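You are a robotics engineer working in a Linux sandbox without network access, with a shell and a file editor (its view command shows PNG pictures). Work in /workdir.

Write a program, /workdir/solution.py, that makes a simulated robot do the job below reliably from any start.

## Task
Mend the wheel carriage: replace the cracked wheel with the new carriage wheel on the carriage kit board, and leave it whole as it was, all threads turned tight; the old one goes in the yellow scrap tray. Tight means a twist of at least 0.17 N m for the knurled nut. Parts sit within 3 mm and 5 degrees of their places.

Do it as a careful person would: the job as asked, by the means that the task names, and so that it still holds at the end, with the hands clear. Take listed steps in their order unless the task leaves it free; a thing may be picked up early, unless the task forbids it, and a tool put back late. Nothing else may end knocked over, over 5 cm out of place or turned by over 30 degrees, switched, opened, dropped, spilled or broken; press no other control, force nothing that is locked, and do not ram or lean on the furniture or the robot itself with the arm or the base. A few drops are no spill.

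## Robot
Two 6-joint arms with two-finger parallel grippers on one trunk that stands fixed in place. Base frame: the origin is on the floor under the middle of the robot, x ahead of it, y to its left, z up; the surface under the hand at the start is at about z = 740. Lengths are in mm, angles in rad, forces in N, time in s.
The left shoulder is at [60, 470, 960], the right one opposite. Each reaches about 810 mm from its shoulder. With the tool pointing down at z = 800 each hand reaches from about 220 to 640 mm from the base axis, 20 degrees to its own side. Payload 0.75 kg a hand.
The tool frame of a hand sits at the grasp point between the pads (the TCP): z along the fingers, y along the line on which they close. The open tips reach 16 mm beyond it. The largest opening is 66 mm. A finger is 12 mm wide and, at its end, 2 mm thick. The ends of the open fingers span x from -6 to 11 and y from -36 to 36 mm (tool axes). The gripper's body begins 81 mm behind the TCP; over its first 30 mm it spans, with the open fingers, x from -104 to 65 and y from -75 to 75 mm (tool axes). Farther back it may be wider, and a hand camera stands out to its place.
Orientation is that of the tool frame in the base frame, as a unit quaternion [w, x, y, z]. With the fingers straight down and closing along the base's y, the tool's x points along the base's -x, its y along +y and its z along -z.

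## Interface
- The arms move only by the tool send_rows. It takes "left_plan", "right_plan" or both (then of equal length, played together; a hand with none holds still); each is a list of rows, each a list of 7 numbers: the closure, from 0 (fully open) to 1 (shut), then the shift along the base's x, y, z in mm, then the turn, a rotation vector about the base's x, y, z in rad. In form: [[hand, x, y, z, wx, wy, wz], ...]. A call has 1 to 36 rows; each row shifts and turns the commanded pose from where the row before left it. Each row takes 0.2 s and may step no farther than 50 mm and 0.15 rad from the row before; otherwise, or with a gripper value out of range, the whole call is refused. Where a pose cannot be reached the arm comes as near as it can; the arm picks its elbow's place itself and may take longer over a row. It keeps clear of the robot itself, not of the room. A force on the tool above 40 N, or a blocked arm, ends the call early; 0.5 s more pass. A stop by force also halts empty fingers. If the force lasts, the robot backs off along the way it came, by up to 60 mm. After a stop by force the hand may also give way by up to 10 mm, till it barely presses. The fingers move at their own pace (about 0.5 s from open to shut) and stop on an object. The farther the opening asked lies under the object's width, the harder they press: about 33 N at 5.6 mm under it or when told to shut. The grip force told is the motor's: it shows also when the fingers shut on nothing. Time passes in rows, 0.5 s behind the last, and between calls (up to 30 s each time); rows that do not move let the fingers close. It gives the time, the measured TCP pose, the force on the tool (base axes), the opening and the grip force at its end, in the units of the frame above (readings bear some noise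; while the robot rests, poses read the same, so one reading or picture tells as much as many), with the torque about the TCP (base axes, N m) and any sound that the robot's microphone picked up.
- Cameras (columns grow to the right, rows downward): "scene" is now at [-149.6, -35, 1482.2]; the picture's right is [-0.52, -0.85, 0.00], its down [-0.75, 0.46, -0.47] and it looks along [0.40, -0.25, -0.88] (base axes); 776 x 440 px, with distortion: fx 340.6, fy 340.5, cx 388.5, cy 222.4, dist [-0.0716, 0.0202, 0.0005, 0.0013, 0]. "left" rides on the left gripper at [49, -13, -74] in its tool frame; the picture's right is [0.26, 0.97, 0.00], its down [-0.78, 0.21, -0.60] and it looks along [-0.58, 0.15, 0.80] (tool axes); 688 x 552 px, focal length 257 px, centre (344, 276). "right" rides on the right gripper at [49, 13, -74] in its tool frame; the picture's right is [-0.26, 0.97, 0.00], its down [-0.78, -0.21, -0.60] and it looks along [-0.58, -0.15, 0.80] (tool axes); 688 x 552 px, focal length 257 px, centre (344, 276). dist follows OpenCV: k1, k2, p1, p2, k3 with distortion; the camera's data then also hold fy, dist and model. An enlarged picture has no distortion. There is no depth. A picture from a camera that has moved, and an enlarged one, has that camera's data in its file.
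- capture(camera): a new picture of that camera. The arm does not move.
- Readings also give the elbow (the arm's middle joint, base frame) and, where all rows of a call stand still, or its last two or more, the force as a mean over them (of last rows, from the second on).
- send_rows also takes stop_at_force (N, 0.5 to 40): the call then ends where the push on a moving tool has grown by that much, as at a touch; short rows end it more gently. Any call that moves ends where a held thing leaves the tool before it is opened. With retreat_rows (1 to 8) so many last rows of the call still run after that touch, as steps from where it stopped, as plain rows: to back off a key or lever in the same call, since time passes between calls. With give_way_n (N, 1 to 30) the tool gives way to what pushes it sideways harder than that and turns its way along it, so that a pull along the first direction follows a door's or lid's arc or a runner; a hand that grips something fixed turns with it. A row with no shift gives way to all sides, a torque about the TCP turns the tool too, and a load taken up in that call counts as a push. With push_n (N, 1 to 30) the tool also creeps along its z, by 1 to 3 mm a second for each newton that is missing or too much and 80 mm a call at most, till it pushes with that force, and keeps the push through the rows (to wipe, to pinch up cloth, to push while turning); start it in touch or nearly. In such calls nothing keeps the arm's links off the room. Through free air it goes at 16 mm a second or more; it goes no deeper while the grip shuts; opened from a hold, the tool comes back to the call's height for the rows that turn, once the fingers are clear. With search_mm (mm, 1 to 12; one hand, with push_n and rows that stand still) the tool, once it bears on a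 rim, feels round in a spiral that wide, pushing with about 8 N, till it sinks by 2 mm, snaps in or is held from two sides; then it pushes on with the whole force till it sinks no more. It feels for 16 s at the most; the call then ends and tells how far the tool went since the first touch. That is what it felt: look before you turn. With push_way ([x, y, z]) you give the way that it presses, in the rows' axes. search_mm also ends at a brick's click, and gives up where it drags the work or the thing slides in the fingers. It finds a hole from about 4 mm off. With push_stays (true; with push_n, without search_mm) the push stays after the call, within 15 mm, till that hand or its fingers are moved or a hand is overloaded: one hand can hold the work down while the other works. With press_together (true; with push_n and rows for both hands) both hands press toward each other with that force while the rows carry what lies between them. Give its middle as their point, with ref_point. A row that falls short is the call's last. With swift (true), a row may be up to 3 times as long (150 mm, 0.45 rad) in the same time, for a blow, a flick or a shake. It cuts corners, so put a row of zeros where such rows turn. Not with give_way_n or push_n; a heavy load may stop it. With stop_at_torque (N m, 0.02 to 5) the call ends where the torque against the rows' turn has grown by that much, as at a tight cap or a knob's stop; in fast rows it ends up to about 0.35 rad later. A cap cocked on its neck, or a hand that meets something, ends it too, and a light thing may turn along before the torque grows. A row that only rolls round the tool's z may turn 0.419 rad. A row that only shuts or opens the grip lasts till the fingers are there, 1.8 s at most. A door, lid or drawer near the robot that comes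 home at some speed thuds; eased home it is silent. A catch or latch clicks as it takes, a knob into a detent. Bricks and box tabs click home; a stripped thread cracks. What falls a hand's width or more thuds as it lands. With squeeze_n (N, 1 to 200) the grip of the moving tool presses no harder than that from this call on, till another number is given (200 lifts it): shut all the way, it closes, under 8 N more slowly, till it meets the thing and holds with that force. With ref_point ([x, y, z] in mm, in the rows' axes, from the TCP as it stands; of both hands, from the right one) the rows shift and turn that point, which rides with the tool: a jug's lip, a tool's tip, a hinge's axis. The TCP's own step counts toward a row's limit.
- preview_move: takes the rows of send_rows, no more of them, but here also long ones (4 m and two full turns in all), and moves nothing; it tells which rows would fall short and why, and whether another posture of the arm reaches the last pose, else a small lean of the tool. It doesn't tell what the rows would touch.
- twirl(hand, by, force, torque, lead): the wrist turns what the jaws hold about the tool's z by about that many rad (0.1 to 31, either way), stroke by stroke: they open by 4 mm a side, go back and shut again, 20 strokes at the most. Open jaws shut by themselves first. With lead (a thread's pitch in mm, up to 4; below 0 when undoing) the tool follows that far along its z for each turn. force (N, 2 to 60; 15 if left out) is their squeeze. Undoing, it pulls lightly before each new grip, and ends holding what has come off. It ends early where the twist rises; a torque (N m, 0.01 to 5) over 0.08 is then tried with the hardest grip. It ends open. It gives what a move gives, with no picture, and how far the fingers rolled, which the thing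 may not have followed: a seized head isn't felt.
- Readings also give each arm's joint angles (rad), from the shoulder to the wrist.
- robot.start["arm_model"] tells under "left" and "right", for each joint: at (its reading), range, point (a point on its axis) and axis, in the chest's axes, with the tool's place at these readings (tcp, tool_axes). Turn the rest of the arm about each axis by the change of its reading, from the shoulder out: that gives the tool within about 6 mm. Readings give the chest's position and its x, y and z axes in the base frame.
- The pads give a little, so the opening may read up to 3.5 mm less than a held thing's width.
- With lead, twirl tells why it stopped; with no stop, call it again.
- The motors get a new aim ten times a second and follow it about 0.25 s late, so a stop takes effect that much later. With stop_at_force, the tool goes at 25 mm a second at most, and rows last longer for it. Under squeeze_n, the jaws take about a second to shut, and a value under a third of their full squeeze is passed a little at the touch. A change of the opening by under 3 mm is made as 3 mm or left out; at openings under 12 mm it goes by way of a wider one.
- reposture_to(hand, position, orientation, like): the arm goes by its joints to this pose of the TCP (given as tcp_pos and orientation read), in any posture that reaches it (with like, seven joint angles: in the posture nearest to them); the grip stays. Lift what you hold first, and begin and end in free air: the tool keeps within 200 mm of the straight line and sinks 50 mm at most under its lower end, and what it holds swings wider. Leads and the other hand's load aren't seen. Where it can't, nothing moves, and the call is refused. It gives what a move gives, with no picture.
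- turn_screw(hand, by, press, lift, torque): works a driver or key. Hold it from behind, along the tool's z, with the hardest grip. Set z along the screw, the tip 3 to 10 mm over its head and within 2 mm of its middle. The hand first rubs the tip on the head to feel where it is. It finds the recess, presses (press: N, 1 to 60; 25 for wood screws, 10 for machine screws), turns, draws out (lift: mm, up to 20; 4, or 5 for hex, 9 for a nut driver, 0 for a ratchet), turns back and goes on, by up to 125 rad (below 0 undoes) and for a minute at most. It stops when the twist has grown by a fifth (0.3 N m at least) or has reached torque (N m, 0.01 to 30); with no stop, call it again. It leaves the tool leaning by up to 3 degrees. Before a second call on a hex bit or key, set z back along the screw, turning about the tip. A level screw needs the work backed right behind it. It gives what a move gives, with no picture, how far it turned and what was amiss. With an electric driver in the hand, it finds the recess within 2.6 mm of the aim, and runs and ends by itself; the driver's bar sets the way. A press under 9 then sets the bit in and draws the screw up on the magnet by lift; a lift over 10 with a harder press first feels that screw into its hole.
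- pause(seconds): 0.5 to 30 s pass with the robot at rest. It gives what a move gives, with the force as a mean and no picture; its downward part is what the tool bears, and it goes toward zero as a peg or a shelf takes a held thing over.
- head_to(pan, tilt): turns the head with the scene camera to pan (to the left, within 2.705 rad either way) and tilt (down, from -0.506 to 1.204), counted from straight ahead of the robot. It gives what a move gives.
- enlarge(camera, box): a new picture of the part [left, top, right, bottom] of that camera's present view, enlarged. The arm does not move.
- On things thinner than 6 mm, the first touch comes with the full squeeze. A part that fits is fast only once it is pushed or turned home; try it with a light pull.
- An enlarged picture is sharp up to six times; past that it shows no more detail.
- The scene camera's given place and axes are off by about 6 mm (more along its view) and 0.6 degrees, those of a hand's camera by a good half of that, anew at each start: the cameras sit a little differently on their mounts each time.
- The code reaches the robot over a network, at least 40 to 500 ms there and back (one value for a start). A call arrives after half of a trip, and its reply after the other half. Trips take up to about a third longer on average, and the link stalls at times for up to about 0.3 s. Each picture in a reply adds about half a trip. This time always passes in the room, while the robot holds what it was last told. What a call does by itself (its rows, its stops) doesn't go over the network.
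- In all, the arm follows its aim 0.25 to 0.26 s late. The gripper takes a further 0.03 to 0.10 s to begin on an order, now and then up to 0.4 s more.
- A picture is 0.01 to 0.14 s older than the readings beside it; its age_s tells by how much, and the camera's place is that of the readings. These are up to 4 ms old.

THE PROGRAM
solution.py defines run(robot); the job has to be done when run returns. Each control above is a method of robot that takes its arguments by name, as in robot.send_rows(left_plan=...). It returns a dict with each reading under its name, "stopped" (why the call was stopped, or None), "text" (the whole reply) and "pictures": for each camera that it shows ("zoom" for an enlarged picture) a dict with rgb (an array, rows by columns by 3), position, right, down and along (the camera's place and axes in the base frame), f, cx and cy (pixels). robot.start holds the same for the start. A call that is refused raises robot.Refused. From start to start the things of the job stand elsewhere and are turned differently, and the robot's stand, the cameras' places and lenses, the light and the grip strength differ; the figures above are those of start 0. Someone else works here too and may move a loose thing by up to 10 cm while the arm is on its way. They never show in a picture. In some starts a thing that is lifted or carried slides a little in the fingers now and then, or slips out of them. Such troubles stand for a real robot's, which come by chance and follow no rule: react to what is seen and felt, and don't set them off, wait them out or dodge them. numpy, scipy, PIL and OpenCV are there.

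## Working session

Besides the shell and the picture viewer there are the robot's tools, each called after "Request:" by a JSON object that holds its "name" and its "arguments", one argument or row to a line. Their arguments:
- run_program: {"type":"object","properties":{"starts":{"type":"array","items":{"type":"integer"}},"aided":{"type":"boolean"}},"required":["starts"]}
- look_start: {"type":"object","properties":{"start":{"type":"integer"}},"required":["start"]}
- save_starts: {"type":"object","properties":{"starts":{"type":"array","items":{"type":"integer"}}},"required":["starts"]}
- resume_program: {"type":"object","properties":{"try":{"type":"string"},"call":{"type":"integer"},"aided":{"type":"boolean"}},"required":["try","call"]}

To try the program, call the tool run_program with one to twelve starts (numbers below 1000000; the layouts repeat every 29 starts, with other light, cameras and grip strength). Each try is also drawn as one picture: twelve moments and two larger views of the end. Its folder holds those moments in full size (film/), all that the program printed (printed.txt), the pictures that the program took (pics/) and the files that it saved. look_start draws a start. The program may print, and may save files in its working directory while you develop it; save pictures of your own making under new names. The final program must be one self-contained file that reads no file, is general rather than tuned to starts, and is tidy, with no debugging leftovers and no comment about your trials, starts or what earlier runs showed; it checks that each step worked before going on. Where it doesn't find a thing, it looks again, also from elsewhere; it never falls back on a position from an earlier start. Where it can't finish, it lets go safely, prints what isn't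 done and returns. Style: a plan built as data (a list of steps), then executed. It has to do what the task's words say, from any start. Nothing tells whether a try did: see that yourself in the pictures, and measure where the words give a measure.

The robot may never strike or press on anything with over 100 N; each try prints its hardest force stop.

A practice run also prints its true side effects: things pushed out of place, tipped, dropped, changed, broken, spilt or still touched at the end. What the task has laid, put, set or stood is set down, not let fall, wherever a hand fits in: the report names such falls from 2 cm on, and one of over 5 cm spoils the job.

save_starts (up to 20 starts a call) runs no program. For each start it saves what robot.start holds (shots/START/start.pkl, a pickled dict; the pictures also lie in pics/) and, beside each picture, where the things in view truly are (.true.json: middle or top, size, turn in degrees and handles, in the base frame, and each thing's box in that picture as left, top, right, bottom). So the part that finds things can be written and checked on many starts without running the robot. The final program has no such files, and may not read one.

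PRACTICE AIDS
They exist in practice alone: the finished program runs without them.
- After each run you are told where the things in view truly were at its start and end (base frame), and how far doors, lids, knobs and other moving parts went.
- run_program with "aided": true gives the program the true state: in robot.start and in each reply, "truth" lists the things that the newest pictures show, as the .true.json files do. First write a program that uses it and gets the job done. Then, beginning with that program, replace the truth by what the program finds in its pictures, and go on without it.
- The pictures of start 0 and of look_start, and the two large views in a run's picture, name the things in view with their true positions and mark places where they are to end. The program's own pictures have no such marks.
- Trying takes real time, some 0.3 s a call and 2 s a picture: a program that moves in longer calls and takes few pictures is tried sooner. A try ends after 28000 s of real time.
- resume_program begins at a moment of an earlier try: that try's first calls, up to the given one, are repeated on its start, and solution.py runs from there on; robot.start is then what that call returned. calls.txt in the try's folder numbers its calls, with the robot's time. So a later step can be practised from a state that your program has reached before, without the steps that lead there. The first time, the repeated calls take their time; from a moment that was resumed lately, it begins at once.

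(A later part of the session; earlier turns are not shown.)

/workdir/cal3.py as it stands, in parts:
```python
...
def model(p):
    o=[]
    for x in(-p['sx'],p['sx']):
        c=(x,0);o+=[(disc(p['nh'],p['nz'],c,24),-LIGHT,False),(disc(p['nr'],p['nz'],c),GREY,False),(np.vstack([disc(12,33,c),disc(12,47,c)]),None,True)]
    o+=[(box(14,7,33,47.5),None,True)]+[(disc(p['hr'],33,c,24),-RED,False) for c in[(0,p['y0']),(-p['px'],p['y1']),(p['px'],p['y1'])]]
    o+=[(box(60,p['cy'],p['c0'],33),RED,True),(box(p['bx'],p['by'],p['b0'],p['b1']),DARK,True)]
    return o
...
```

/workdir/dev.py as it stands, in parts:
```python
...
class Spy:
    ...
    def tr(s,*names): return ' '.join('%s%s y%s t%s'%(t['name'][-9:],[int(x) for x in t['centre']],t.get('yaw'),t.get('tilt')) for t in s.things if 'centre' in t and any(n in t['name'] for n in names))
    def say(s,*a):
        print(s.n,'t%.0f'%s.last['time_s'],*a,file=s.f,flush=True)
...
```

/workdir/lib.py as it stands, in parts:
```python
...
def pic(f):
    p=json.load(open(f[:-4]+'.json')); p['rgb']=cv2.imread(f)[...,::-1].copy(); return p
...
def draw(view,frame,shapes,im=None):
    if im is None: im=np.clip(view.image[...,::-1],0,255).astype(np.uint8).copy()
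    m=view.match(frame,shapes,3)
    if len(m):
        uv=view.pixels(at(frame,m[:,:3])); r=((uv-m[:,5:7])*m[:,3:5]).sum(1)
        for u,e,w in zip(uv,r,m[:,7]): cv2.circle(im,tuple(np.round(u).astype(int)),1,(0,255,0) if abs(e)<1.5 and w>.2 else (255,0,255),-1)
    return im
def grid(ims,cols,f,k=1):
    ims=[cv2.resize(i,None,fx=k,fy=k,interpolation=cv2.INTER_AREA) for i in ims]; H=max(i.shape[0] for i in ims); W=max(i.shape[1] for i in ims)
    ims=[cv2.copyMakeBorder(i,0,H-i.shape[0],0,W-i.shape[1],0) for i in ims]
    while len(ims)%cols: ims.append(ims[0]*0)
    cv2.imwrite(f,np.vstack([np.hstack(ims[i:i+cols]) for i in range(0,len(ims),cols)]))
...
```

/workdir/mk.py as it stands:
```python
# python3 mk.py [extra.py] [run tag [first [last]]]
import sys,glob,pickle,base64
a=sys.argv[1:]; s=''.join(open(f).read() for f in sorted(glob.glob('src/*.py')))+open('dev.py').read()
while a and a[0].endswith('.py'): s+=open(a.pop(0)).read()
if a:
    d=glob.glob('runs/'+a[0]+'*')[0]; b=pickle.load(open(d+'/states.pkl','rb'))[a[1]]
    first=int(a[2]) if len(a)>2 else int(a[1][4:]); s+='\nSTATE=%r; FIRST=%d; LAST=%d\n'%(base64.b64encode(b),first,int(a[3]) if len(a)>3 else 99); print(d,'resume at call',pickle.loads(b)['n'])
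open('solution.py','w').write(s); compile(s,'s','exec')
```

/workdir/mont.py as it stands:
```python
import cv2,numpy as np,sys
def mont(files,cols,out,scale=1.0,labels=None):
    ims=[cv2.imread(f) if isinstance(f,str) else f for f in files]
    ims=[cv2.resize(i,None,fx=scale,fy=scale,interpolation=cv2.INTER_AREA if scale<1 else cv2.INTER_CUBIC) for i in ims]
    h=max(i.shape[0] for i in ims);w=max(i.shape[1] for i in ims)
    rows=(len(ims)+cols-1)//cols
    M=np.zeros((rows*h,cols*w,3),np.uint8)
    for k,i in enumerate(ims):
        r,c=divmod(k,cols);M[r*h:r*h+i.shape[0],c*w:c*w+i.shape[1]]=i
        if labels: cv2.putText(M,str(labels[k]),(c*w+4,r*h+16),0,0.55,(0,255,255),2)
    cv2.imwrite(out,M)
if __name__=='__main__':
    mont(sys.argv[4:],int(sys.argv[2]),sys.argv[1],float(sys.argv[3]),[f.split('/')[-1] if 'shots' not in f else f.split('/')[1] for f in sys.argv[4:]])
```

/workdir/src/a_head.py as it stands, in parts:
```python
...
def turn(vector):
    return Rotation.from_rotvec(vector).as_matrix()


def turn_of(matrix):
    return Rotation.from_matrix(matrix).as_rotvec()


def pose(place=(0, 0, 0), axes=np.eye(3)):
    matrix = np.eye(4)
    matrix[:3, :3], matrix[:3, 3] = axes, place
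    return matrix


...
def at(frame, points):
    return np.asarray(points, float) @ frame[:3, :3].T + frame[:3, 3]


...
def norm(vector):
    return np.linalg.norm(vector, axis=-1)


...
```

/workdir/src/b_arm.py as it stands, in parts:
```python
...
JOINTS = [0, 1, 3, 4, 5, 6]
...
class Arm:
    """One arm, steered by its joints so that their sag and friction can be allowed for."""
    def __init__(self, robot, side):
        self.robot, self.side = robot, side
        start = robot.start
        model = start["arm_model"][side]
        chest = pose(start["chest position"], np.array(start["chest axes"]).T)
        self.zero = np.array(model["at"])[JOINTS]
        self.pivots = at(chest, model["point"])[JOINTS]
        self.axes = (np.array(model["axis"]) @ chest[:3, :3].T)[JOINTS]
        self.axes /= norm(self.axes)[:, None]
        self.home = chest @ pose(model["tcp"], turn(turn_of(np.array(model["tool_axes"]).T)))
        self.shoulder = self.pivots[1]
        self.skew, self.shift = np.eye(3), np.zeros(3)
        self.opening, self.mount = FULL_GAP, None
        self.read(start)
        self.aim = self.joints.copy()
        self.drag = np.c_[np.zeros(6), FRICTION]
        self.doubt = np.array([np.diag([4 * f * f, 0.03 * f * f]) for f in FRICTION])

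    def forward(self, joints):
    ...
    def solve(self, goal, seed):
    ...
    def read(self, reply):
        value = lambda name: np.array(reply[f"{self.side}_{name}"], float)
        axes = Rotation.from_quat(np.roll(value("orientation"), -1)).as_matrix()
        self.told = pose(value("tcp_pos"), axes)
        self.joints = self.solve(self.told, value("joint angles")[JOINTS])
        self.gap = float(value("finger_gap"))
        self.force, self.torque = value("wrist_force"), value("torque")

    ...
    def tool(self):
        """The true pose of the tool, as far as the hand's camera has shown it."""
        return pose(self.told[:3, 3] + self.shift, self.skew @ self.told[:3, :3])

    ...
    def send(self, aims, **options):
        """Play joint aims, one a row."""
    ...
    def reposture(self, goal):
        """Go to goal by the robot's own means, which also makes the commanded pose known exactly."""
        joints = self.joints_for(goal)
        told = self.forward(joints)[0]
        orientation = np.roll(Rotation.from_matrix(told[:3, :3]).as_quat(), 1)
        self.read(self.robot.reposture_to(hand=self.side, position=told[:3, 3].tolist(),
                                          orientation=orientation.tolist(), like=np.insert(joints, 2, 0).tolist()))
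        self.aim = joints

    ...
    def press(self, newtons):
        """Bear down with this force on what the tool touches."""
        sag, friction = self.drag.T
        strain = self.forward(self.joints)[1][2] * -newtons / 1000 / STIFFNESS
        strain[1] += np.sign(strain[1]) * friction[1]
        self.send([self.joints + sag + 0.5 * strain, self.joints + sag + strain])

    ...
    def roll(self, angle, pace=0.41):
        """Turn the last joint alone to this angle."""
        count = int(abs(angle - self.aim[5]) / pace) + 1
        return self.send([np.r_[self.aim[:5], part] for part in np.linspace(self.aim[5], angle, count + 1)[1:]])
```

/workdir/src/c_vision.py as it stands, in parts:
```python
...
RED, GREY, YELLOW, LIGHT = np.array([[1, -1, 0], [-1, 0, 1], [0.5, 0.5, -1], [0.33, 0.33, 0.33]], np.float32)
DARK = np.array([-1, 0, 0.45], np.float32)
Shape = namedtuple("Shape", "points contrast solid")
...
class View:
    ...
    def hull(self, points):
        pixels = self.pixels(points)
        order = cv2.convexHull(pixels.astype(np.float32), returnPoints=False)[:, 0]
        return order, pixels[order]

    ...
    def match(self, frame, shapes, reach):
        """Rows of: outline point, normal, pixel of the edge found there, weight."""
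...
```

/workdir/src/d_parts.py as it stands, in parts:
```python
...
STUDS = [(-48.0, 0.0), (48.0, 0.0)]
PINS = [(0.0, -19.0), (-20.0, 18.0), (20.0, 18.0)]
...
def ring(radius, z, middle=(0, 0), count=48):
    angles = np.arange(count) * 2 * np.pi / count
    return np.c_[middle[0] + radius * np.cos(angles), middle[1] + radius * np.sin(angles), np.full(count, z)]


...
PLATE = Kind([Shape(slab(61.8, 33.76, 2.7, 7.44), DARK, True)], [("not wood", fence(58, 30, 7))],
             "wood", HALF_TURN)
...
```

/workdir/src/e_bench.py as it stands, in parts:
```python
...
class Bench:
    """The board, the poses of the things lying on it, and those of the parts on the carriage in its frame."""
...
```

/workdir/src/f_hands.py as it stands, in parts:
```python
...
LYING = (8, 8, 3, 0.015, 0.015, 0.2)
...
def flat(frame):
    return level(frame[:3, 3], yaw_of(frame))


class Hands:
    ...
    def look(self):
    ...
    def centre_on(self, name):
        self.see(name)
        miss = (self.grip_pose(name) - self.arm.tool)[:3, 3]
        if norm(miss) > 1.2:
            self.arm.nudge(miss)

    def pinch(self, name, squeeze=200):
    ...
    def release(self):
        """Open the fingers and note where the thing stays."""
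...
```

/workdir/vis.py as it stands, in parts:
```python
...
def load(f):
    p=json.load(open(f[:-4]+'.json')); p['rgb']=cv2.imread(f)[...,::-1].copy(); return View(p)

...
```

View /workdir/v/a.png

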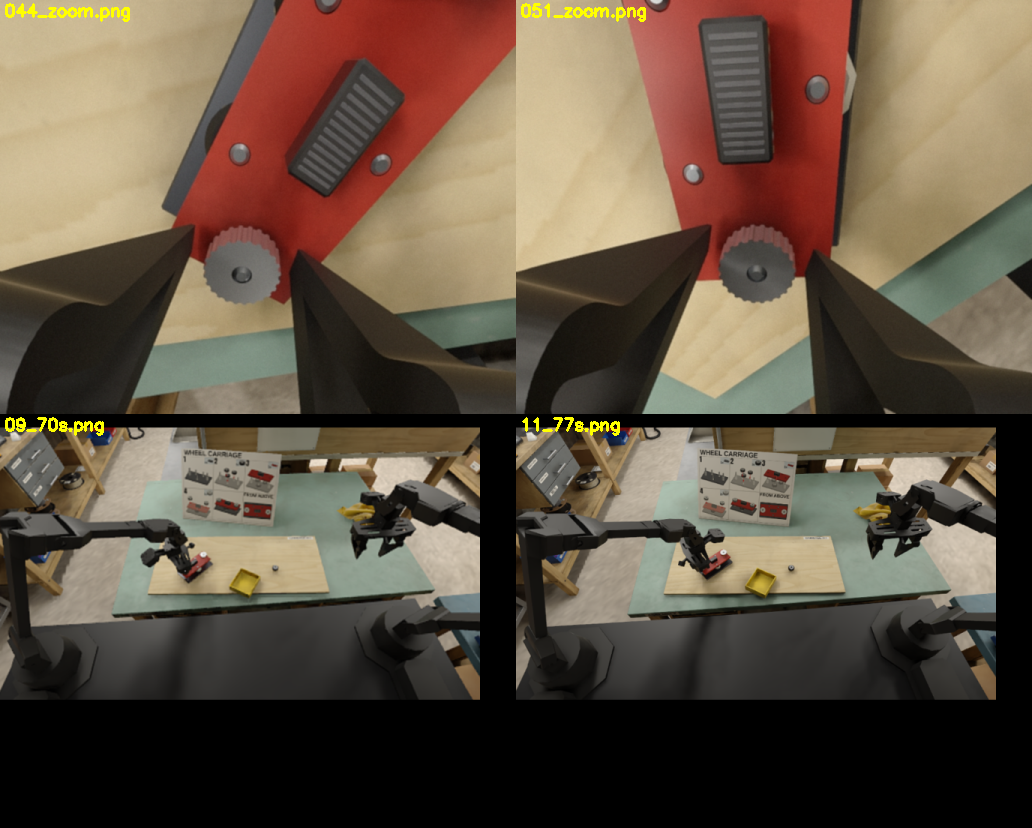

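```bash
cd /workdir && python3 -c "
import cv2,pickle,numpy as np
im=cv2.imread('runs/016_start13/film.png'); print(im.shape); H=im.shape[0]; cv2.imwrite('v/a.png',im[int(H*0.6):])
s=pickle.load(open('shots/0/start.pkl','rb'))
for k in('left','right'): print(k,np.round(s['arm_model'][k]['axis'],2).tolist())
"
```

```text
(1000, 1280, 3)
left [[0.0, 0.0, -1.0], [0.88, 0.48, 0.0], [0.0, 0.0, 0.0], [0.88, 0.48, 0.0], [-0.47, 0.87, -0.16], [0.88, 0.48, -0.0], [0.01, -0.02, 1.0]]
right [[0.0, 0.0, 1.0], [-0.62, 0.78, 0.0], [0.0, 0.0, 0.0], [-0.62, 0.78, 0.0], [0.78, 0.62, -0.02], [-0.62, 0.78, 0.0], [-0.02, -0.01, -1.0]]
```

View /workdir/v/a.png

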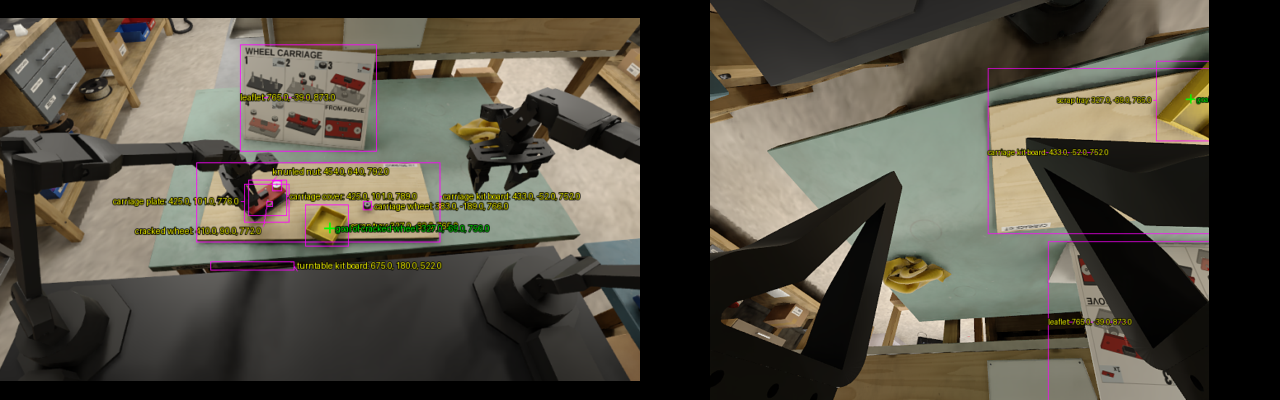

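```bash
cd /workdir && cat > solution.py <<'EOF'
def run(robot):
    robot.enlarge(camera='left',box=[124, 30, 564, 383])
    r=robot.pause(seconds=1); print(r['left_finger_gap'],r['left_grip_force'],r['left_wrist_force'])
EOF
ls runs/016_start0/pics/*zoom.png | tail -6 | tr '\n' ' '; python3 mont.py v/b.png 3 0.62 $(ls runs/016_start0/pics/*zoom.png | tail -9)
```

```text
runs/016_start0/pics/208_zoom.png runs/016_start0/pics/212_zoom.png runs/016_start0/pics/214_zoom.png runs/016_start0/pics/217_zoom.png runs/016_start0/pics/221_zoom.png runs/016_start0/pics/224_zoom.png 
```

Request:
{"name": "resume_program", "arguments": {
  "try": "016_start13",
  "call": 43,
  "aided": true
}}

```text
start 13: the program ran to its end; ended at 80 s after 2 calls; force stops 0; side effects: none; picture: runs/017_start13/film.png
truly, at the start (base frame, mm): carriage plate middle [473.0, 60.0, 776.0], turned -48.0 degrees; carriage wheel middle [473.0, 87.0, 772.0], turned -48.0 degrees; carriage wheel middle [500.0, 57.0, 772.0], turned -48.0 degrees; carriage wheel middle [383.0, -189.0, 766.0], turned -94.0 degrees; carriage cover middle [473.0, 60.0, 789.0], turned -48.0 degrees; knurled nut middle [441.0, 95.0, 792.0], turned -48.0 degrees; knurled nut middle [505.0, 24.0, 792.0], turned -48.0 degrees; cracked wheel middle [459.0, 47.0, 772.0], turned -48.0 degrees; yellow scrap tray top [327.0, -69.0, 756.0], turned 147.0 degrees; scrap tray middle [327.0, -69.0, 765.0], turned 147.0 degrees; carriage kit board middle [433.0, -52.0, 752.0], turned -94.0 degrees
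truly, at the end (base frame, mm): carriage plate middle [425.0, 101.0, 776.0], turned -52.0 degrees; carriage wheel middle [427.0, 128.0, 772.0], turned -52.0 degrees; carriage wheel middle [451.0, 97.0, 772.0], turned -52.0 degrees; carriage wheel middle [383.0, -189.0, 766.0], turned -94.0 degrees; carriage cover middle [425.0, 101.0, 789.0], turned -52.0 degrees; knurled nut middle [395.0, 139.0, 792.0], turned -61.0 degrees; knurled nut middle [454.0, 64.0, 792.0], turned -52.0 degrees; cracked wheel middle [410.0, 90.0, 772.0], turned -52.0 degrees; yellow scrap tray top [327.0, -69.0, 756.0], turned 147.0 degrees; carriage kit board middle [433.0, -52.0, 752.0], turned -94.0 degrees; scrap tray middle [327.0, -69.0, 765.0], turned 147.0 degrees; turntable kit board middle [675.0, 180.0, 522.0], turned 180.0 degrees; leaflet middle [765.0, -39.0, 873.0], turned -103.0 degrees
0.0 25.8 [0.1, -1.5, -0.2]
```

View /workdir/v/b.png

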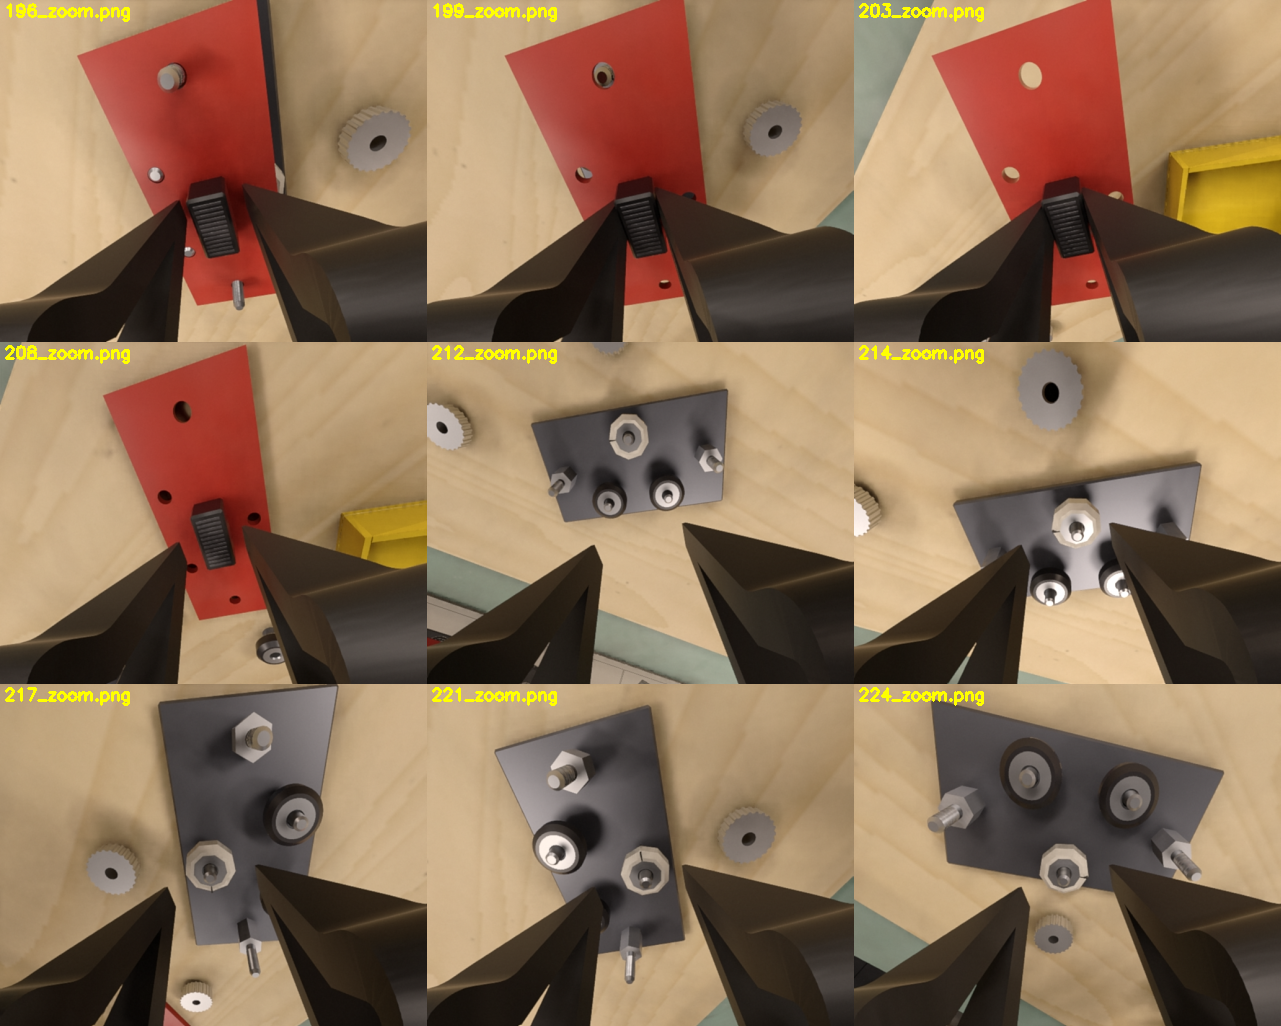

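```bash
cd /workdir && python3 -c "
import cv2,glob,numpy as np
a=cv2.imread(sorted(glob.glob('runs/017_start13/pics/*zoom.png'))[-1])
b=cv2.imread('runs/016_start0/pics/217_zoom.png')[20:400,130:480]; b=cv2.resize(b,None,fx=552/380,fy=552/380,interpolation=cv2.INTER_CUBIC)
cv2.imwrite('v/a.png',np.hstack([a,b[:552]]))"
```

```text
(no output)
```

View /workdir/v/a.png

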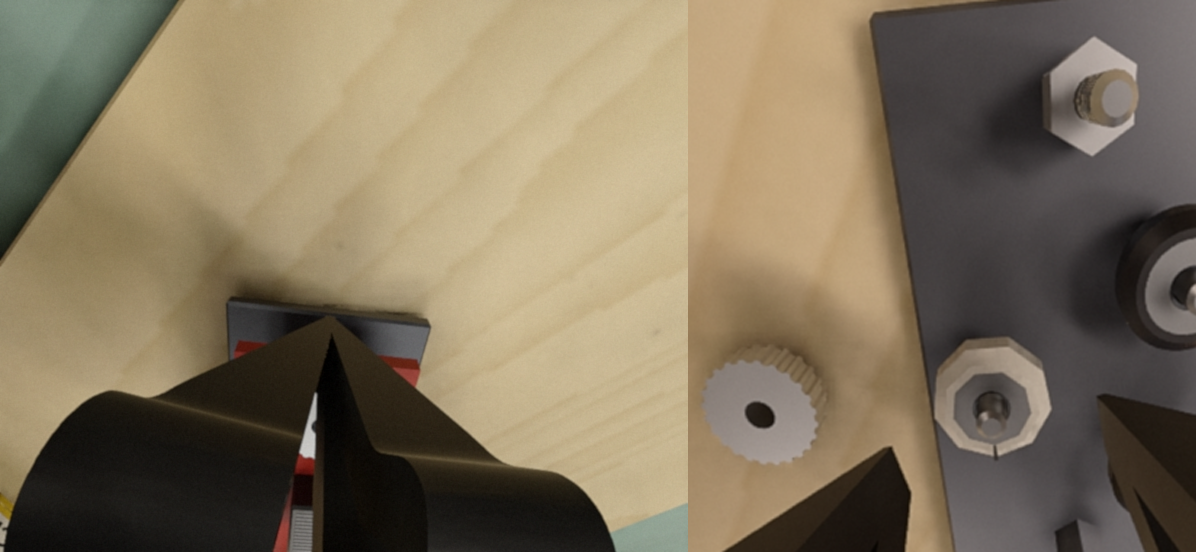

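```bash
cd /workdir && python3 - <<'EOF'
s=open('src/b_arm.py').read()
s=s.replace('''        self.zero = np.array(model["at"])[JOINTS]
        self.pivots = at(chest, model["point"])[JOINTS]
        self.axes = (np.array(model["axis"]) @ chest[:3, :3].T)[JOINTS]
        self.axes /= norm(self.axes)[:, None]
        self.home = chest @ pose(model["tcp"], turn(turn_of(np.array(model["tool_axes"]).T)))
''','''        self.home = chest @ pose(model["tcp"], turn(turn_of(np.array(model["tool_axes"]).T)))
        axes = (np.array(model["axis"]) @ chest[:3, :3].T)[JOINTS]
        self.senses = np.r_[np.ones(5), np.sign(axes[5] @ self.home[:3, 2])]
        self.axes = axes * (self.senses / norm(axes))[:, None]
        self.zero = np.array(model["at"])[JOINTS] * self.senses
        self.pivots = at(chest, model["point"])[JOINTS]
''')
s=s.replace('value("joint angles")[JOINTS])','value("joint angles")[JOINTS] * self.senses)')
s=s.replace('''        self.read(self.robot.reposture_to(hand=self.side, position=told[:3, 3].tolist(),
                                          orientation=orientation.tolist(), like=np.insert(joints, 2, 0).tolist()))''','''        like = np.insert(joints * self.senses, 2, 0)
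        self.read(self.robot.reposture_to(hand=self.side, position=told[:3, 3].tolist(),
                                          orientation=orientation.tolist(), like=like.tolist()))''')
open('src/b_arm.py','w').write(s)
EOF
cat > e10.py <<'EOF'
def extra(job):
    for a in job.arms:
        if not hasattr(a,'senses'):
            k=np.sign(a.axes[5]@a.home[:3,2]); a.senses=np.r_[np.ones(5),k]; a.axes[5]*=k; a.zero[5]*=k; a.joints[5]*=k; a.aim[5]*=k; a.drag[5,0]*=k
    a=job.arm; R=job.robot; n='first nut'
    a.roll(-1.0); job.centre_on(n); R.say(R.tr('plate','nut'))
    for sq in (8,15,200):
        job.pinch(n,sq); q0=a.joints[5]; a0=a.aim[5]
        for k in range(9):
            r=a.roll(a.aim[5]+(0.02 if k<5 else 0.05)); r=a.send([a.aim]*2)
            R.say('sq',sq,'aim %.3f q %.4f lag %.4f'%(a.aim[5]-a0,a.joints[5]-q0,a.aim[5]-a.joints[5]),'tq',a.torque,'gap',a.gap,r[a.side+'_grip_force'])
        job.release(); job.centre_on(n); R.say(R.tr('plate','nut'))
EOF
python3 mk.py e10.py 016_start13 look040 9
```

```text
runs/016_start13 resume at call 39
```

Request:
{"name": "resume_program", "arguments": {
  "try": "016_start13",
  "call": 39,
  "aided": true
}}

```text
start 13: the program ran to its end; ended at 150 s after 68 calls; force stops 0; side effects: none; picture: runs/018_start13/film.png
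truly, at the start (base frame, mm): carriage plate middle [473.0, 60.0, 776.0], turned -48.0 degrees; carriage wheel middle [473.0, 87.0, 772.0], turned -48.0 degrees; carriage wheel middle [500.0, 57.0, 772.0], turned -48.0 degrees; carriage wheel middle [383.0, -189.0, 766.0], turned -94.0 degrees; carriage cover middle [473.0, 60.0, 789.0], turned -48.0 degrees; knurled nut middle [441.0, 95.0, 792.0], turned -48.0 degrees; knurled nut middle [505.0, 24.0, 792.0], turned -48.0 degrees; cracked wheel middle [459.0, 47.0, 772.0], turned -48.0 degrees; yellow scrap tray top [327.0, -69.0, 756.0], turned 147.0 degrees; scrap tray middle [327.0, -69.0, 765.0], turned 147.0 degrees; carriage kit board middle [433.0, -52.0, 752.0], turned -94.0 degrees
truly, at the end (base frame, mm): carriage plate middle [412.0, 113.0, 776.0], turned -57.0 degrees; carriage wheel middle [417.0, 139.0, 772.0], turned -57.0 degrees; carriage wheel middle [438.0, 105.0, 772.0], turned -57.0 degrees; carriage wheel middle [383.0, -189.0, 766.0], turned -94.0 degrees; carriage cover middle [412.0, 113.0, 789.0], turned -57.0 degrees; knurled nut middle [386.0, 153.0, 792.0], turned -69.0 degrees; knurled nut middle [439.0, 72.0, 792.0], turned -57.0 degrees; cracked wheel middle [397.0, 102.0, 772.0], turned -57.0 degrees; yellow scrap tray top [327.0, -69.0, 756.0], turned 147.0 degrees; carriage kit board middle [433.0, -52.0, 752.0], turned -94.0 degrees; scrap tray middle [327.0, -69.0, 765.0], turned 147.0 degrees; turntable kit board middle [675.0, 180.0, 522.0], turned 180.0 degrees; leaflet middle [765.0, -39.0, 873.0], turned -103.0 degrees
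```

```bash
cd /workdir && cat > sh.sh <<'EOF'
#!/bin/bash
# sh.sh runprefix [grep pattern] : shortened dev.txt
cat runs/$1*/dev.txt | grep -E "${2:-.}" | sed 's/first nut/n1/g; s/second nut/n2/g; s/carriage/C/g; s/cracked wheel/ow/g; s/new wheel/nw/g; s/  */ /g; s/\[ /[/g; s/ \]/]/g' | cut -c1-${3:-220}
EOF
chmod +x sh.sh; ./sh.sh 018
```

```text
39 t70 === end
41 t72 see n1 1.00/94 [-1.7 -0.27 1.6] [-0. -0.1 -1.2] C 0.99/293 [-0.28 0.46 -0.49] [-0.3 -0.2 -0.] local [-48.57 -0.91 34.95]
42 t75 age plate[413, 114, 776] y-48.0 t0 urled nut[380, 150, 792] y-48.0 t0 urled nut[445, 79, 792] y-48.0 t0
43 t76 pinch n1 23.5 [0.03 0. 18.51]
45 t79 sq 8 aim 0.020 q 0.0050 lag 0.0110 tq [-0.04 0.04 0.07] gap 23.5 9.2
47 t81 sq 8 aim 0.040 q 0.0253 lag 0.0106 tq [0.15 0.03 0.09] gap 23.5 8.7
49 t83 sq 8 aim 0.060 q 0.0406 lag 0.0153 tq [-0.05 0. 0.12] gap 23.5 8.6
51 t86 sq 8 aim 0.080 q 0.0707 lag 0.0052 tq [0.08 -0.02 0.11] gap 23.5 8.6
53 t88 sq 8 aim 0.100 q 0.0943 lag 0.0016 tq [0.03 0. 0.11] gap 23.5 8.7
55 t90 sq 8 aim 0.150 q 0.1358 lag 0.0101 tq [-0.15 -0.02 0.16] gap 23.5 9.3
57 t93 sq 8 aim 0.200 q 0.1932 lag 0.0028 tq [0.1 0.02 0.1] gap 23.5 9.0
59 t95 sq 8 aim 0.250 q 0.2360 lag 0.0099 tq [-0.1 -0.04 0.15] gap 23.5 9.1
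61 t97 sq 8 aim 0.300 q 0.2914 lag 0.0045 tq [0.1 0.03 0.08] gap 23.5 8.8
63 t98 see n1 1.00/91 [1.44 -0.29 -0.3] [-0. -0. 3.6] C 1.00/219 [1.5 0.19 -0.05] [-0.6 -0.7 -2.7] local [-48.98 -0.9 35.48]
64 t101 age plate[414, 115, 776] y-50.0 t0 urled nut[383, 152, 792] y-51.0 t0 urled nut[445, 78, 792] y-50.0 t0
65 t102 pinch n1 23.8 [0.79 0. 19.3]
67 t105 sq 15 aim 0.020 q 0.0143 lag 0.0056 tq [-0.07 0. 0.17] gap 23.8 12.3
69 t107 sq 15 aim 0.040 q 0.0307 lag 0.0092 tq [-0.08 0.03 0.16] gap 23.8 12.4
71 t109 sq 15 aim 0.060 q 0.0520 lag 0.0079 tq [-0.13 0.03 0.08] gap 23.5 16.4
73 t111 sq 15 aim 0.080 q 0.0651 lag 0.0148 tq [-0.05 0.08 0.17] gap 23.5 15.3
75 t114 sq 15 aim 0.100 q 0.0898 lag 0.0101 tq [-0.05 0.08 0.16] gap 23.5 16.1
77 t116 sq 15 aim 0.150 q 0.1457 lag 0.0042 tq [-0.02 -0.14 0.05] gap 23.2 15.2
79 t118 sq 15 aim 0.200 q 0.1888 lag 0.0111 tq [-0.05 0.04 0.16] gap 23.2 14.9
81 t120 sq 15 aim 0.250 q 0.2366 lag 0.0133 tq [-0.17 0.01 0.2] gap 23.2 15.5
83 t123 sq 15 aim 0.300 q 0.2861 lag 0.0138 tq [-0.06 0.06 0.17] gap 23.2 15.1
85 t124 see n1 0.97/88 [0.75 -0.42 -0.53] [-0. 0.1 1.4] C 0.93/210 [0.48 0.09 0.71] [-1. -0.4 -1.1] local [-48.93 -0.55 34.82]
85 t124 age plate[415, 115, 776] y-51.0 t0 urled nut[385, 152, 792] y-53.0 t0 urled nut[445, 78, 792] y-51.0 t0
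86 t126 pinch n1 22.9 [-0.21 0. 19.94]
88 t128 sq 200 aim 0.020 q 0.0094 lag 0.0091 tq [-0.11 0.05 0.17] gap 22.9 32.5
90 t130 sq 200 aim 0.040 q 0.0203 lag 0.0183 tq [-0.04 0.1 0.2] gap 22.9 32.9
92 t132 sq 200 aim 0.060 q 0.0527 lag 0.0058 tq [-0.06 -0.08 0.14] gap 22.9 33.4
94 t135 sq 200 aim 0.080 q 0.0716 lag 0.0070 tq [0.23 -0.04 0.18] gap 22.9 32.8
96 t137 sq 200 aim 0.100 q 0.0881 lag 0.0104 tq [-0.09 0.15 0.18] gap 22.9 32.5
98 t139 sq 200 aim 0.150 q 0.1343 lag 0.0143 tq [-0.07 0.14 0.23] gap 22.9 32.9
100 t142 sq 200 aim 0.200 q 0.1844 lag 0.0141 tq [-0.12 0.1 0.24] gap 22.9 33.5
102 t144 sq 200 aim 0.250 q 0.2362 lag 0.0123 tq [-0.03 -0.05 0.22] gap 22.9 33.3
104 t146 sq 200 aim 0.300 q 0.2928 lag 0.0058 tq [-0.06 -0.1 0.22] gap 22.9 33.2
106 t147 see n1 0.99/90 [-0.14 0.17 -0.15] [-0. 0.1 2.] C 0.90/211 [-2.5 -1.77 -0.34] [-0.7 -0.1 -5.7] local [-49.05 -0.37 34.88]
107 t150 age plate[412, 113, 776] y-57.0 t0 urled nut[386, 153, 792] y-69.0 t0 urled nut[439, 72, 792] y-57.0 t0
```

```bash
cd /workdir && python3 - <<'EOF'
s=open('e10.py').read()
s=s[:s.index("    for sq in")]+'''    def steps(n,d,tag,pic=0):
        q0=a.joints[5]; out=[]
        for k in range(n):
            r=a.roll(a.aim[5]+d); out.append(a.torque[2])
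            if pic and k%pic==pic-1: job.look(); R.say(tag,'q %.1f'%np.degrees(a.joints[5]-q0),np.array(out),a.force,a.gap,a.tool[:3,3],[(t['centre'][:2],t['yaw']) for t in R.things if t['name'] in('carriage plate','knurled nut')][:2]); out=[]
        if out: R.say(tag,np.array(out))
    steps(10,0.05,'free')
    job.pinch(n,200); a.press(8); R.say('pressed',a.force,a.tool[:3,3])
    steps(24,0.05,'tight',3)
    steps(15,-0.05,'loosen',3)
    job.release()
'''
open('e10.py','w').write(s)
EOF
python3 mk.py e10.py 016_start13 look040 9
```

```text
runs/016_start13 resume at call 39
```

Request:
{"name": "resume_program", "arguments": {
  "try": "016_start13",
  "call": 39,
  "aided": true
}}

```text
start 13: the program ran to its end; ended at 137 s after 68 calls; force stops 0; side effects: vc cover is still touched; picture: runs/019_start13/film.png
truly, at the start (base frame, mm): carriage plate middle [473.0, 60.0, 776.0], turned -48.0 degrees; carriage wheel middle [473.0, 87.0, 772.0], turned -48.0 degrees; carriage wheel middle [500.0, 57.0, 772.0], turned -48.0 degrees; carriage wheel middle [383.0, -189.0, 766.0], turned -94.0 degrees; carriage cover middle [473.0, 60.0, 789.0], turned -48.0 degrees; knurled nut middle [441.0, 95.0, 792.0], turned -48.0 degrees; knurled nut middle [505.0, 24.0, 792.0], turned -48.0 degrees; cracked wheel middle [459.0, 47.0, 772.0], turned -48.0 degrees; yellow scrap tray top [327.0, -69.0, 756.0], turned 147.0 degrees; scrap tray middle [327.0, -69.0, 765.0], turned 147.0 degrees; carriage kit board middle [433.0, -52.0, 752.0], turned -94.0 degrees
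truly, at the end (base frame, mm): carriage plate middle [412.0, 113.0, 776.0], turned -48.0 degrees; carriage wheel middle [412.0, 140.0, 772.0], turned -48.0 degrees; carriage wheel middle [439.0, 111.0, 772.0], turned -48.0 degrees; carriage wheel middle [383.0, -189.0, 766.0], turned -94.0 degrees; carriage cover middle [412.0, 113.0, 789.0], turned -48.0 degrees; knurled nut middle [380.0, 149.0, 792.0], turned -30.0 degrees; knurled nut middle [445.0, 78.0, 792.0], turned -48.0 degrees; cracked wheel middle [399.0, 101.0, 772.0], turned -48.0 degrees; yellow scrap tray top [327.0, -69.0, 756.0], turned 147.0 degrees; carriage kit board middle [433.0, -52.0, 752.0], turned -94.0 degrees; scrap tray middle [327.0, -69.0, 765.0], turned 147.0 degrees; turntable kit board middle [675.0, 180.0, 522.0], turned 180.0 degrees; leaflet middle [765.0, -39.0, 873.0], turned -103.0 degrees
```

```bash
cd /workdir && ./sh.sh 019
```

```text
39 t70 === end
41 t72 see n1 1.00/94 [-1.69 -0.09 1.65] [0. -0.1 -1.1] C 0.99/293 [-0.1 0.78 -0.48] [-0.3 -0.3 0.2] local [-48.58 -0.92 35.03]
42 t75 age plate[413, 114, 776] y-48.0 t0 urled nut[380, 150, 792] y-48.0 t0 urled nut[445, 79, 792] y-48.0 t0
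52 t85 free [0.02 0.06 0.08 0.05 0.08 0.11 0.06 0.11 0.05 0.08]
53 t86 pinch n1 22.9 [0.97 0. 21.25]
54 t88 pressed [-2.6 2.8 22.] [377.8 144.2 807.74]
58 t91 tight q 7.7 [0.29 0.26 0.26] [0. 0.1 20.3] 22.9 [377.9 144.2 804.84] [([412.0, 114.0], -47.0), ([380.0, 149.0], -49.0)]
62 t94 tight q 16.5 [0.2 0.16 0.23] [1. -0.5 16.5] 22.9 [377.4 144.5 802.64] [([412.0, 114.0], -47.0), ([380.0, 149.0], -50.0)]
66 t98 tight q 24.9 [0.25 0.3 0.31] [1.5 -1.8 16.5] 22.9 [377.4 144.6 801.74] [([412.0, 114.0], -47.0), ([380.0, 149.0], -54.0)]
70 t102 tight q 33.6 [0.38 0.34 0.37] [0.9 -3. 15.2] 22.9 [377.4 145.2 801.24] [([412.0, 114.0], -48.0), ([380.0, 149.0], -60.0)]
74 t105 tight q 42.6 [0.39 0.48 0.36] [0.5 -1.2 15.1] 22.9 [377. 145.9 800.94] [([412.0, 114.0], -48.0), ([380.0, 149.0], -64.0)]
78 t109 tight q 50.6 [0.43 0.33 0.29] [0. -1.1 17.5] 22.9 [376.8 147. 800.34] [([412.0, 114.0], -48.0), ([380.0, 149.0], -65.0)]
82 t112 tight q 59.2 [0.28 0.34 0.32] [1. -0.7 17.9] 22.6 [377.3 148.5 800.34] [([412.0, 114.0], -48.0), ([380.0, 149.0], -68.0)]
86 t116 tight q 68.4 [0.36 0.24 0.23] [-0.4 1.8 18.5] 21.8 [377.6 150.2 800.44] [([412.0, 114.0], -48.0), ([380.0, 149.0], -68.0)]
90 t120 loosen q -7.1 [-0.31 -0.33 -0.33] [-2.7 5.2 18.1] 21.8 [377.1 150. 800.24] [([412.0, 114.0], -48.0), ([380.0, 149.0], -61.0)]
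94 t123 loosen q -15.7 [-0.33 -0.23 -0.28] [-2.9 3.3 18.5] 21.8 [376. 150.1 800.34] [([412.0, 114.0], -48.0), ([380.0, 149.0], -53.0)]
98 t127 loosen q -24.9 [-0.22 -0.17 -0.2] [-1.4 1.4 19.1] 21.8 [375.2 149.4 800.14] [([412.0, 113.0], -48.0), ([380.0, 149.0], -44.0)]
102 t130 loosen q -33.3 [-0.16 -0.16 -0.23] [-2.5 3.3 19.2] 21.8 [374.7 149. 800.34] [([412.0, 113.0], -48.0), ([380.0, 149.0], -36.0)]
106 t134 loosen q -42.0 [-0.23 -0.19 -0.23] [-2.2 1.7 19.7] 21.8 [373.7 148.5 800.24] [([412.0, 113.0], -48.0), ([380.0, 149.0], -27.0)]
```

```bash
cd /workdir
cat > an8.py <<'EOF'
from lib import *
import sys
def load(run,tag):
    st=pickle.loads(pickle.load(open(glob.glob(f'runs/{run}*')[0]+'/states.pkl','rb'))[tag]); A=[]
    for d in st['arms']:
        a=object.__new__(Arm); vars(a).update(d); A.append(a)
        if not hasattr(a,'senses'):
            k=np.sign(a.axes[5]@a.home[:3,2]); a.senses=np.r_[np.ones(5),k]; a.axes[5]*=k; a.zero[5]*=k; a.joints[5]*=k; a.aim[5]*=k; a.drag[5,0]*=k
    return st,A
if __name__=='__main__':
  for run,tag,i,n0,n1 in (('019','end',0,50,75),('016_start0','look013',1,13,28)):
    st,A=load(run,tag); a=A[i]; L=pickle.load(open(glob.glob(f'runs/{run}*')[0]+'/log.pkl','rb')); cmd=a.forward(a.aim)[0]; X=[];Y=[]
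    for e in L:
        if e['n']<=st['n'] or e['call']!='send_rows': continue
        for r in e['args'][a.side+'_plan']: cmd=pose(cmd[:3,3]+r[1:4],turn(r[4:])@cmd[:3,:3])
        a.read(e); aim=a.solve(cmd,a.joints); J=a.forward(a.joints)[1]; tau=-J.T@np.r_[a.force/1000,a.torque]
        X.append(aim-a.joints); Y.append(tau)
        if e['n']>(130 if run=='019' else 60): break
    X=np.array(X);Y=np.array(Y); print(run,[np.polyfit(X[:,j],Y[:,j],1).round(2) for j in range(6)],[round(np.corrcoef(X[:,j],Y[:,j])[0,1],2) for j in range(6)]); print(a.drag.T*1000)
EOF
python3 an8.py
```

```text
019 [array([33.41, -0.07]), array([227.83,   3.41]), array([221.58,   2.36]), array([49.22, -0.01]), array([94.77,  0.08]), array([17.43,  0.07])] [np.float64(0.32), np.float64(0.95), np.float64(0.93), np.float64(0.58), np.float64(0.8), np.float64(0.94)]
[[  1.77 -20.9  -10.69  -0.23  -1.79  -3.17]
 [  5.04  14.58   8.73   1.84   2.82   5.22]]
016_start0 [array([-26.35,  -0.09]), array([169.37,   3.93]), array([62.52,  0.59]), array([15.46, -0.  ]), array([117.33,   0.2 ]), array([4.63, 0.01])] [np.float64(-0.07), np.float64(0.78), np.float64(0.21), np.float64(0.26), np.float64(0.51), np.float64(0.72)]
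[[ -0.84 -28.32  -6.44   1.28  -1.74  -1.3 ]
 [  5.5   16.27   4.47   1.25   0.79   4.1 ]]
```

```bash
cd /workdir && cat >> lib.py <<'EOF'
def state(run,tag):
    d=glob.glob(f'/workdir/runs/{run}*')[0]; st=pickle.loads(pickle.load(open(d+'/states.pkl','rb'))[tag]); j=object.__new__(Job); j.bench=Bench(); vars(j.bench).update(st['bench']); j.arms=[]
    for x in st['arms']:
        a=object.__new__(Arm); vars(a).update(x); j.arms.append(a)
    for k,v in st['job'].items(): setattr(j,k,j.arms[v[1]] if isinstance(v,tuple) and v[:1]==('ARM',) else v)
    return j
def looks(run):
    """call number -> picture file"""
    d=glob.glob(f'/workdir/runs/{run}*')[0]; tags=sorted((t for t in pickle.load(open(d+'/states.pkl','rb')) if t.startswith('look')),key=lambda t:int(t[4:]))
    fs=sorted(glob.glob(d+'/pics/*_zoom.png'),key=lambda f:int(f.split('/')[-1].split('_')[0])); return {int(t[4:]):f for t,f in zip(tags[::-1],fs[::-1])}
class Fake:
    def __init__(s,f): s.f=f
    def enlarge(s,**k): return {'pictures':{'zoom':pic(s.f)}}
    def say(s,*a): print(*a)
def at_look(run,n):
    j=state(run,'look%03d'%n); j.robot=Fake(looks(run)[n]); return j
EOF
cat > cal4.py <<'EOF'
from lib import *
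from scipy.optimize import least_squares
def bundle(items,make,p0,rounds=3,tight=None):
    """items: (view,frame); make(p)->shapes"""
    names=list(p0); x=np.array([p0[k] for k in names],float); frames=[f for _,f in items]
    for it in range(rounds):
        sh=make(dict(zip(names,x))); obs=[]
        for i,(v,_) in enumerate(items):
            fit=v.fit(frames[i],sh,tight or (3,3,3,.02,.02,.05),2); frames[i]=fit.frame; o=[]
            for k,s in enumerate(sh):
                if s.contrast is None: continue
                m=v.match(frames[i],[t._replace(contrast=None) for t in sh[:k]]+[s],6 if it==0 else 3.5); o.append((k,m[m[:,7]>.4][::2,5:7]))
            obs.append(o)
        def res(y):
            sh=make(dict(zip(names,y[:len(x)]))); r=[(y[:len(x)]-[p0[k] for k in names])/1.5]
            for i,(v,_) in enumerate(items):
                d=y[len(x)+6*i:][:6]; F=frames[i]@pose(d[:3],turn(d[3:]/100)); r.append(d[3:]/(.5 if tight else 2))
                for k,px in obs[i]:
                    c=v.hull(at(F,sh[k].points))[1]; e=np.roll(c,-1,0)-c; n=e[:,::-1]*[1,-1]/(norm(e)[:,None]+1e-9); n*=np.sign(((c-c.mean(0))*n).sum(1))[:,None]
                    r.append(((px[:,None]-c)*n).sum(-1).max(1) if len(px) else [])
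            return np.concatenate(r)
        s=least_squares(res,np.r_[x,np.zeros(6*len(items))],loss='soft_l1',f_scale=.5,diff_step=None,max_nfev=8)
        x=s.x[:len(x)]; frames=[F@pose(d[:3],turn(d[3:]/100)) for F,d in zip(frames,s.x[len(x):].reshape(-1,6))]
        print({k:round(float(v),2) for k,v in zip(names,x)},'med %.2f'%np.median(abs(s.fun)))
    return dict(zip(names,x)),frames
if __name__=='__main__':
    items=[]
    for run in('016_start0','016_start16','016_start19'):
        for n in list(looks(run))[:5]:
            j=at_look(run,n); v=j.look(); items.append((v,v.fit(flat(j.bench.places['carriage']),PLATE.shapes,LYING,8).frame))
    def make(p):
        S=[Shape(ring(p['hr'],p['hz'],c),LIGHT,False) for c in PINS[1:]]
        S=[Shape(np.vstack([ring(3,z,c,12) for z in(26,33.5)]),None,True) for c in PINS]+[Shape(np.vstack([ring(3.2,z,c,12) for z in(27,48)]),None,True) for c in STUDS]+S
        S+=[Shape(ring(p['xr'],p['xz'],c,6),LIGHT,False) for c in STUDS]
        S+=[Shape(ring(p['or'],p['oz'],PINS[0],48),GREY,False),Shape(np.vstack([ring(p['r1'],15,PINS[0]),ring(p['r2'],20.5,PINS[0]),ring(p['r1'],26,PINS[0])]),-DARK,True)]
        S+=[Shape(np.vstack([ring(12.3,z,c,24) for z in(15,26)]),None,True) for c in PINS[1:]]+[Shape(np.vstack([ring(8,z,c,12) for z in(7,27)]),None,True) for c in STUDS]
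        return S+PLATE.shapes
    p,F=bundle(items,make,{'hr':8.2,'hz':26,'xr':7,'xz':27,'or':7,'oz':26,'r1':10.5,'r2':12})
    grid([draw(v,f,make(p)) for (v,_),f in list(zip(items,F))[4:13]],3,'v/a.png',.65)
EOF
time python3 cal4.py
```

```text
{'hr': 8.07, 'hz': 25.72, 'xr': 7.12, 'xz': 26.93, 'or': 7.54, 'oz': 26.15, 'r1': 10.74, 'r2': 11.89} med 0.24
{'hr': 8.07, 'hz': 25.72, 'xr': 7.11, 'xz': 26.94, 'or': 7.55, 'oz': 26.13, 'r1': 10.74, 'r2': 11.9} med 0.24
{'hr': 8.07, 'hz': 25.72, 'xr': 7.11, 'xz': 26.95, 'or': 7.55, 'oz': 26.12, 'r1': 10.74, 'r2': 11.9} med 0.24
real	0m18.910s
user	0m20.787s
sys	0m0.120s
```

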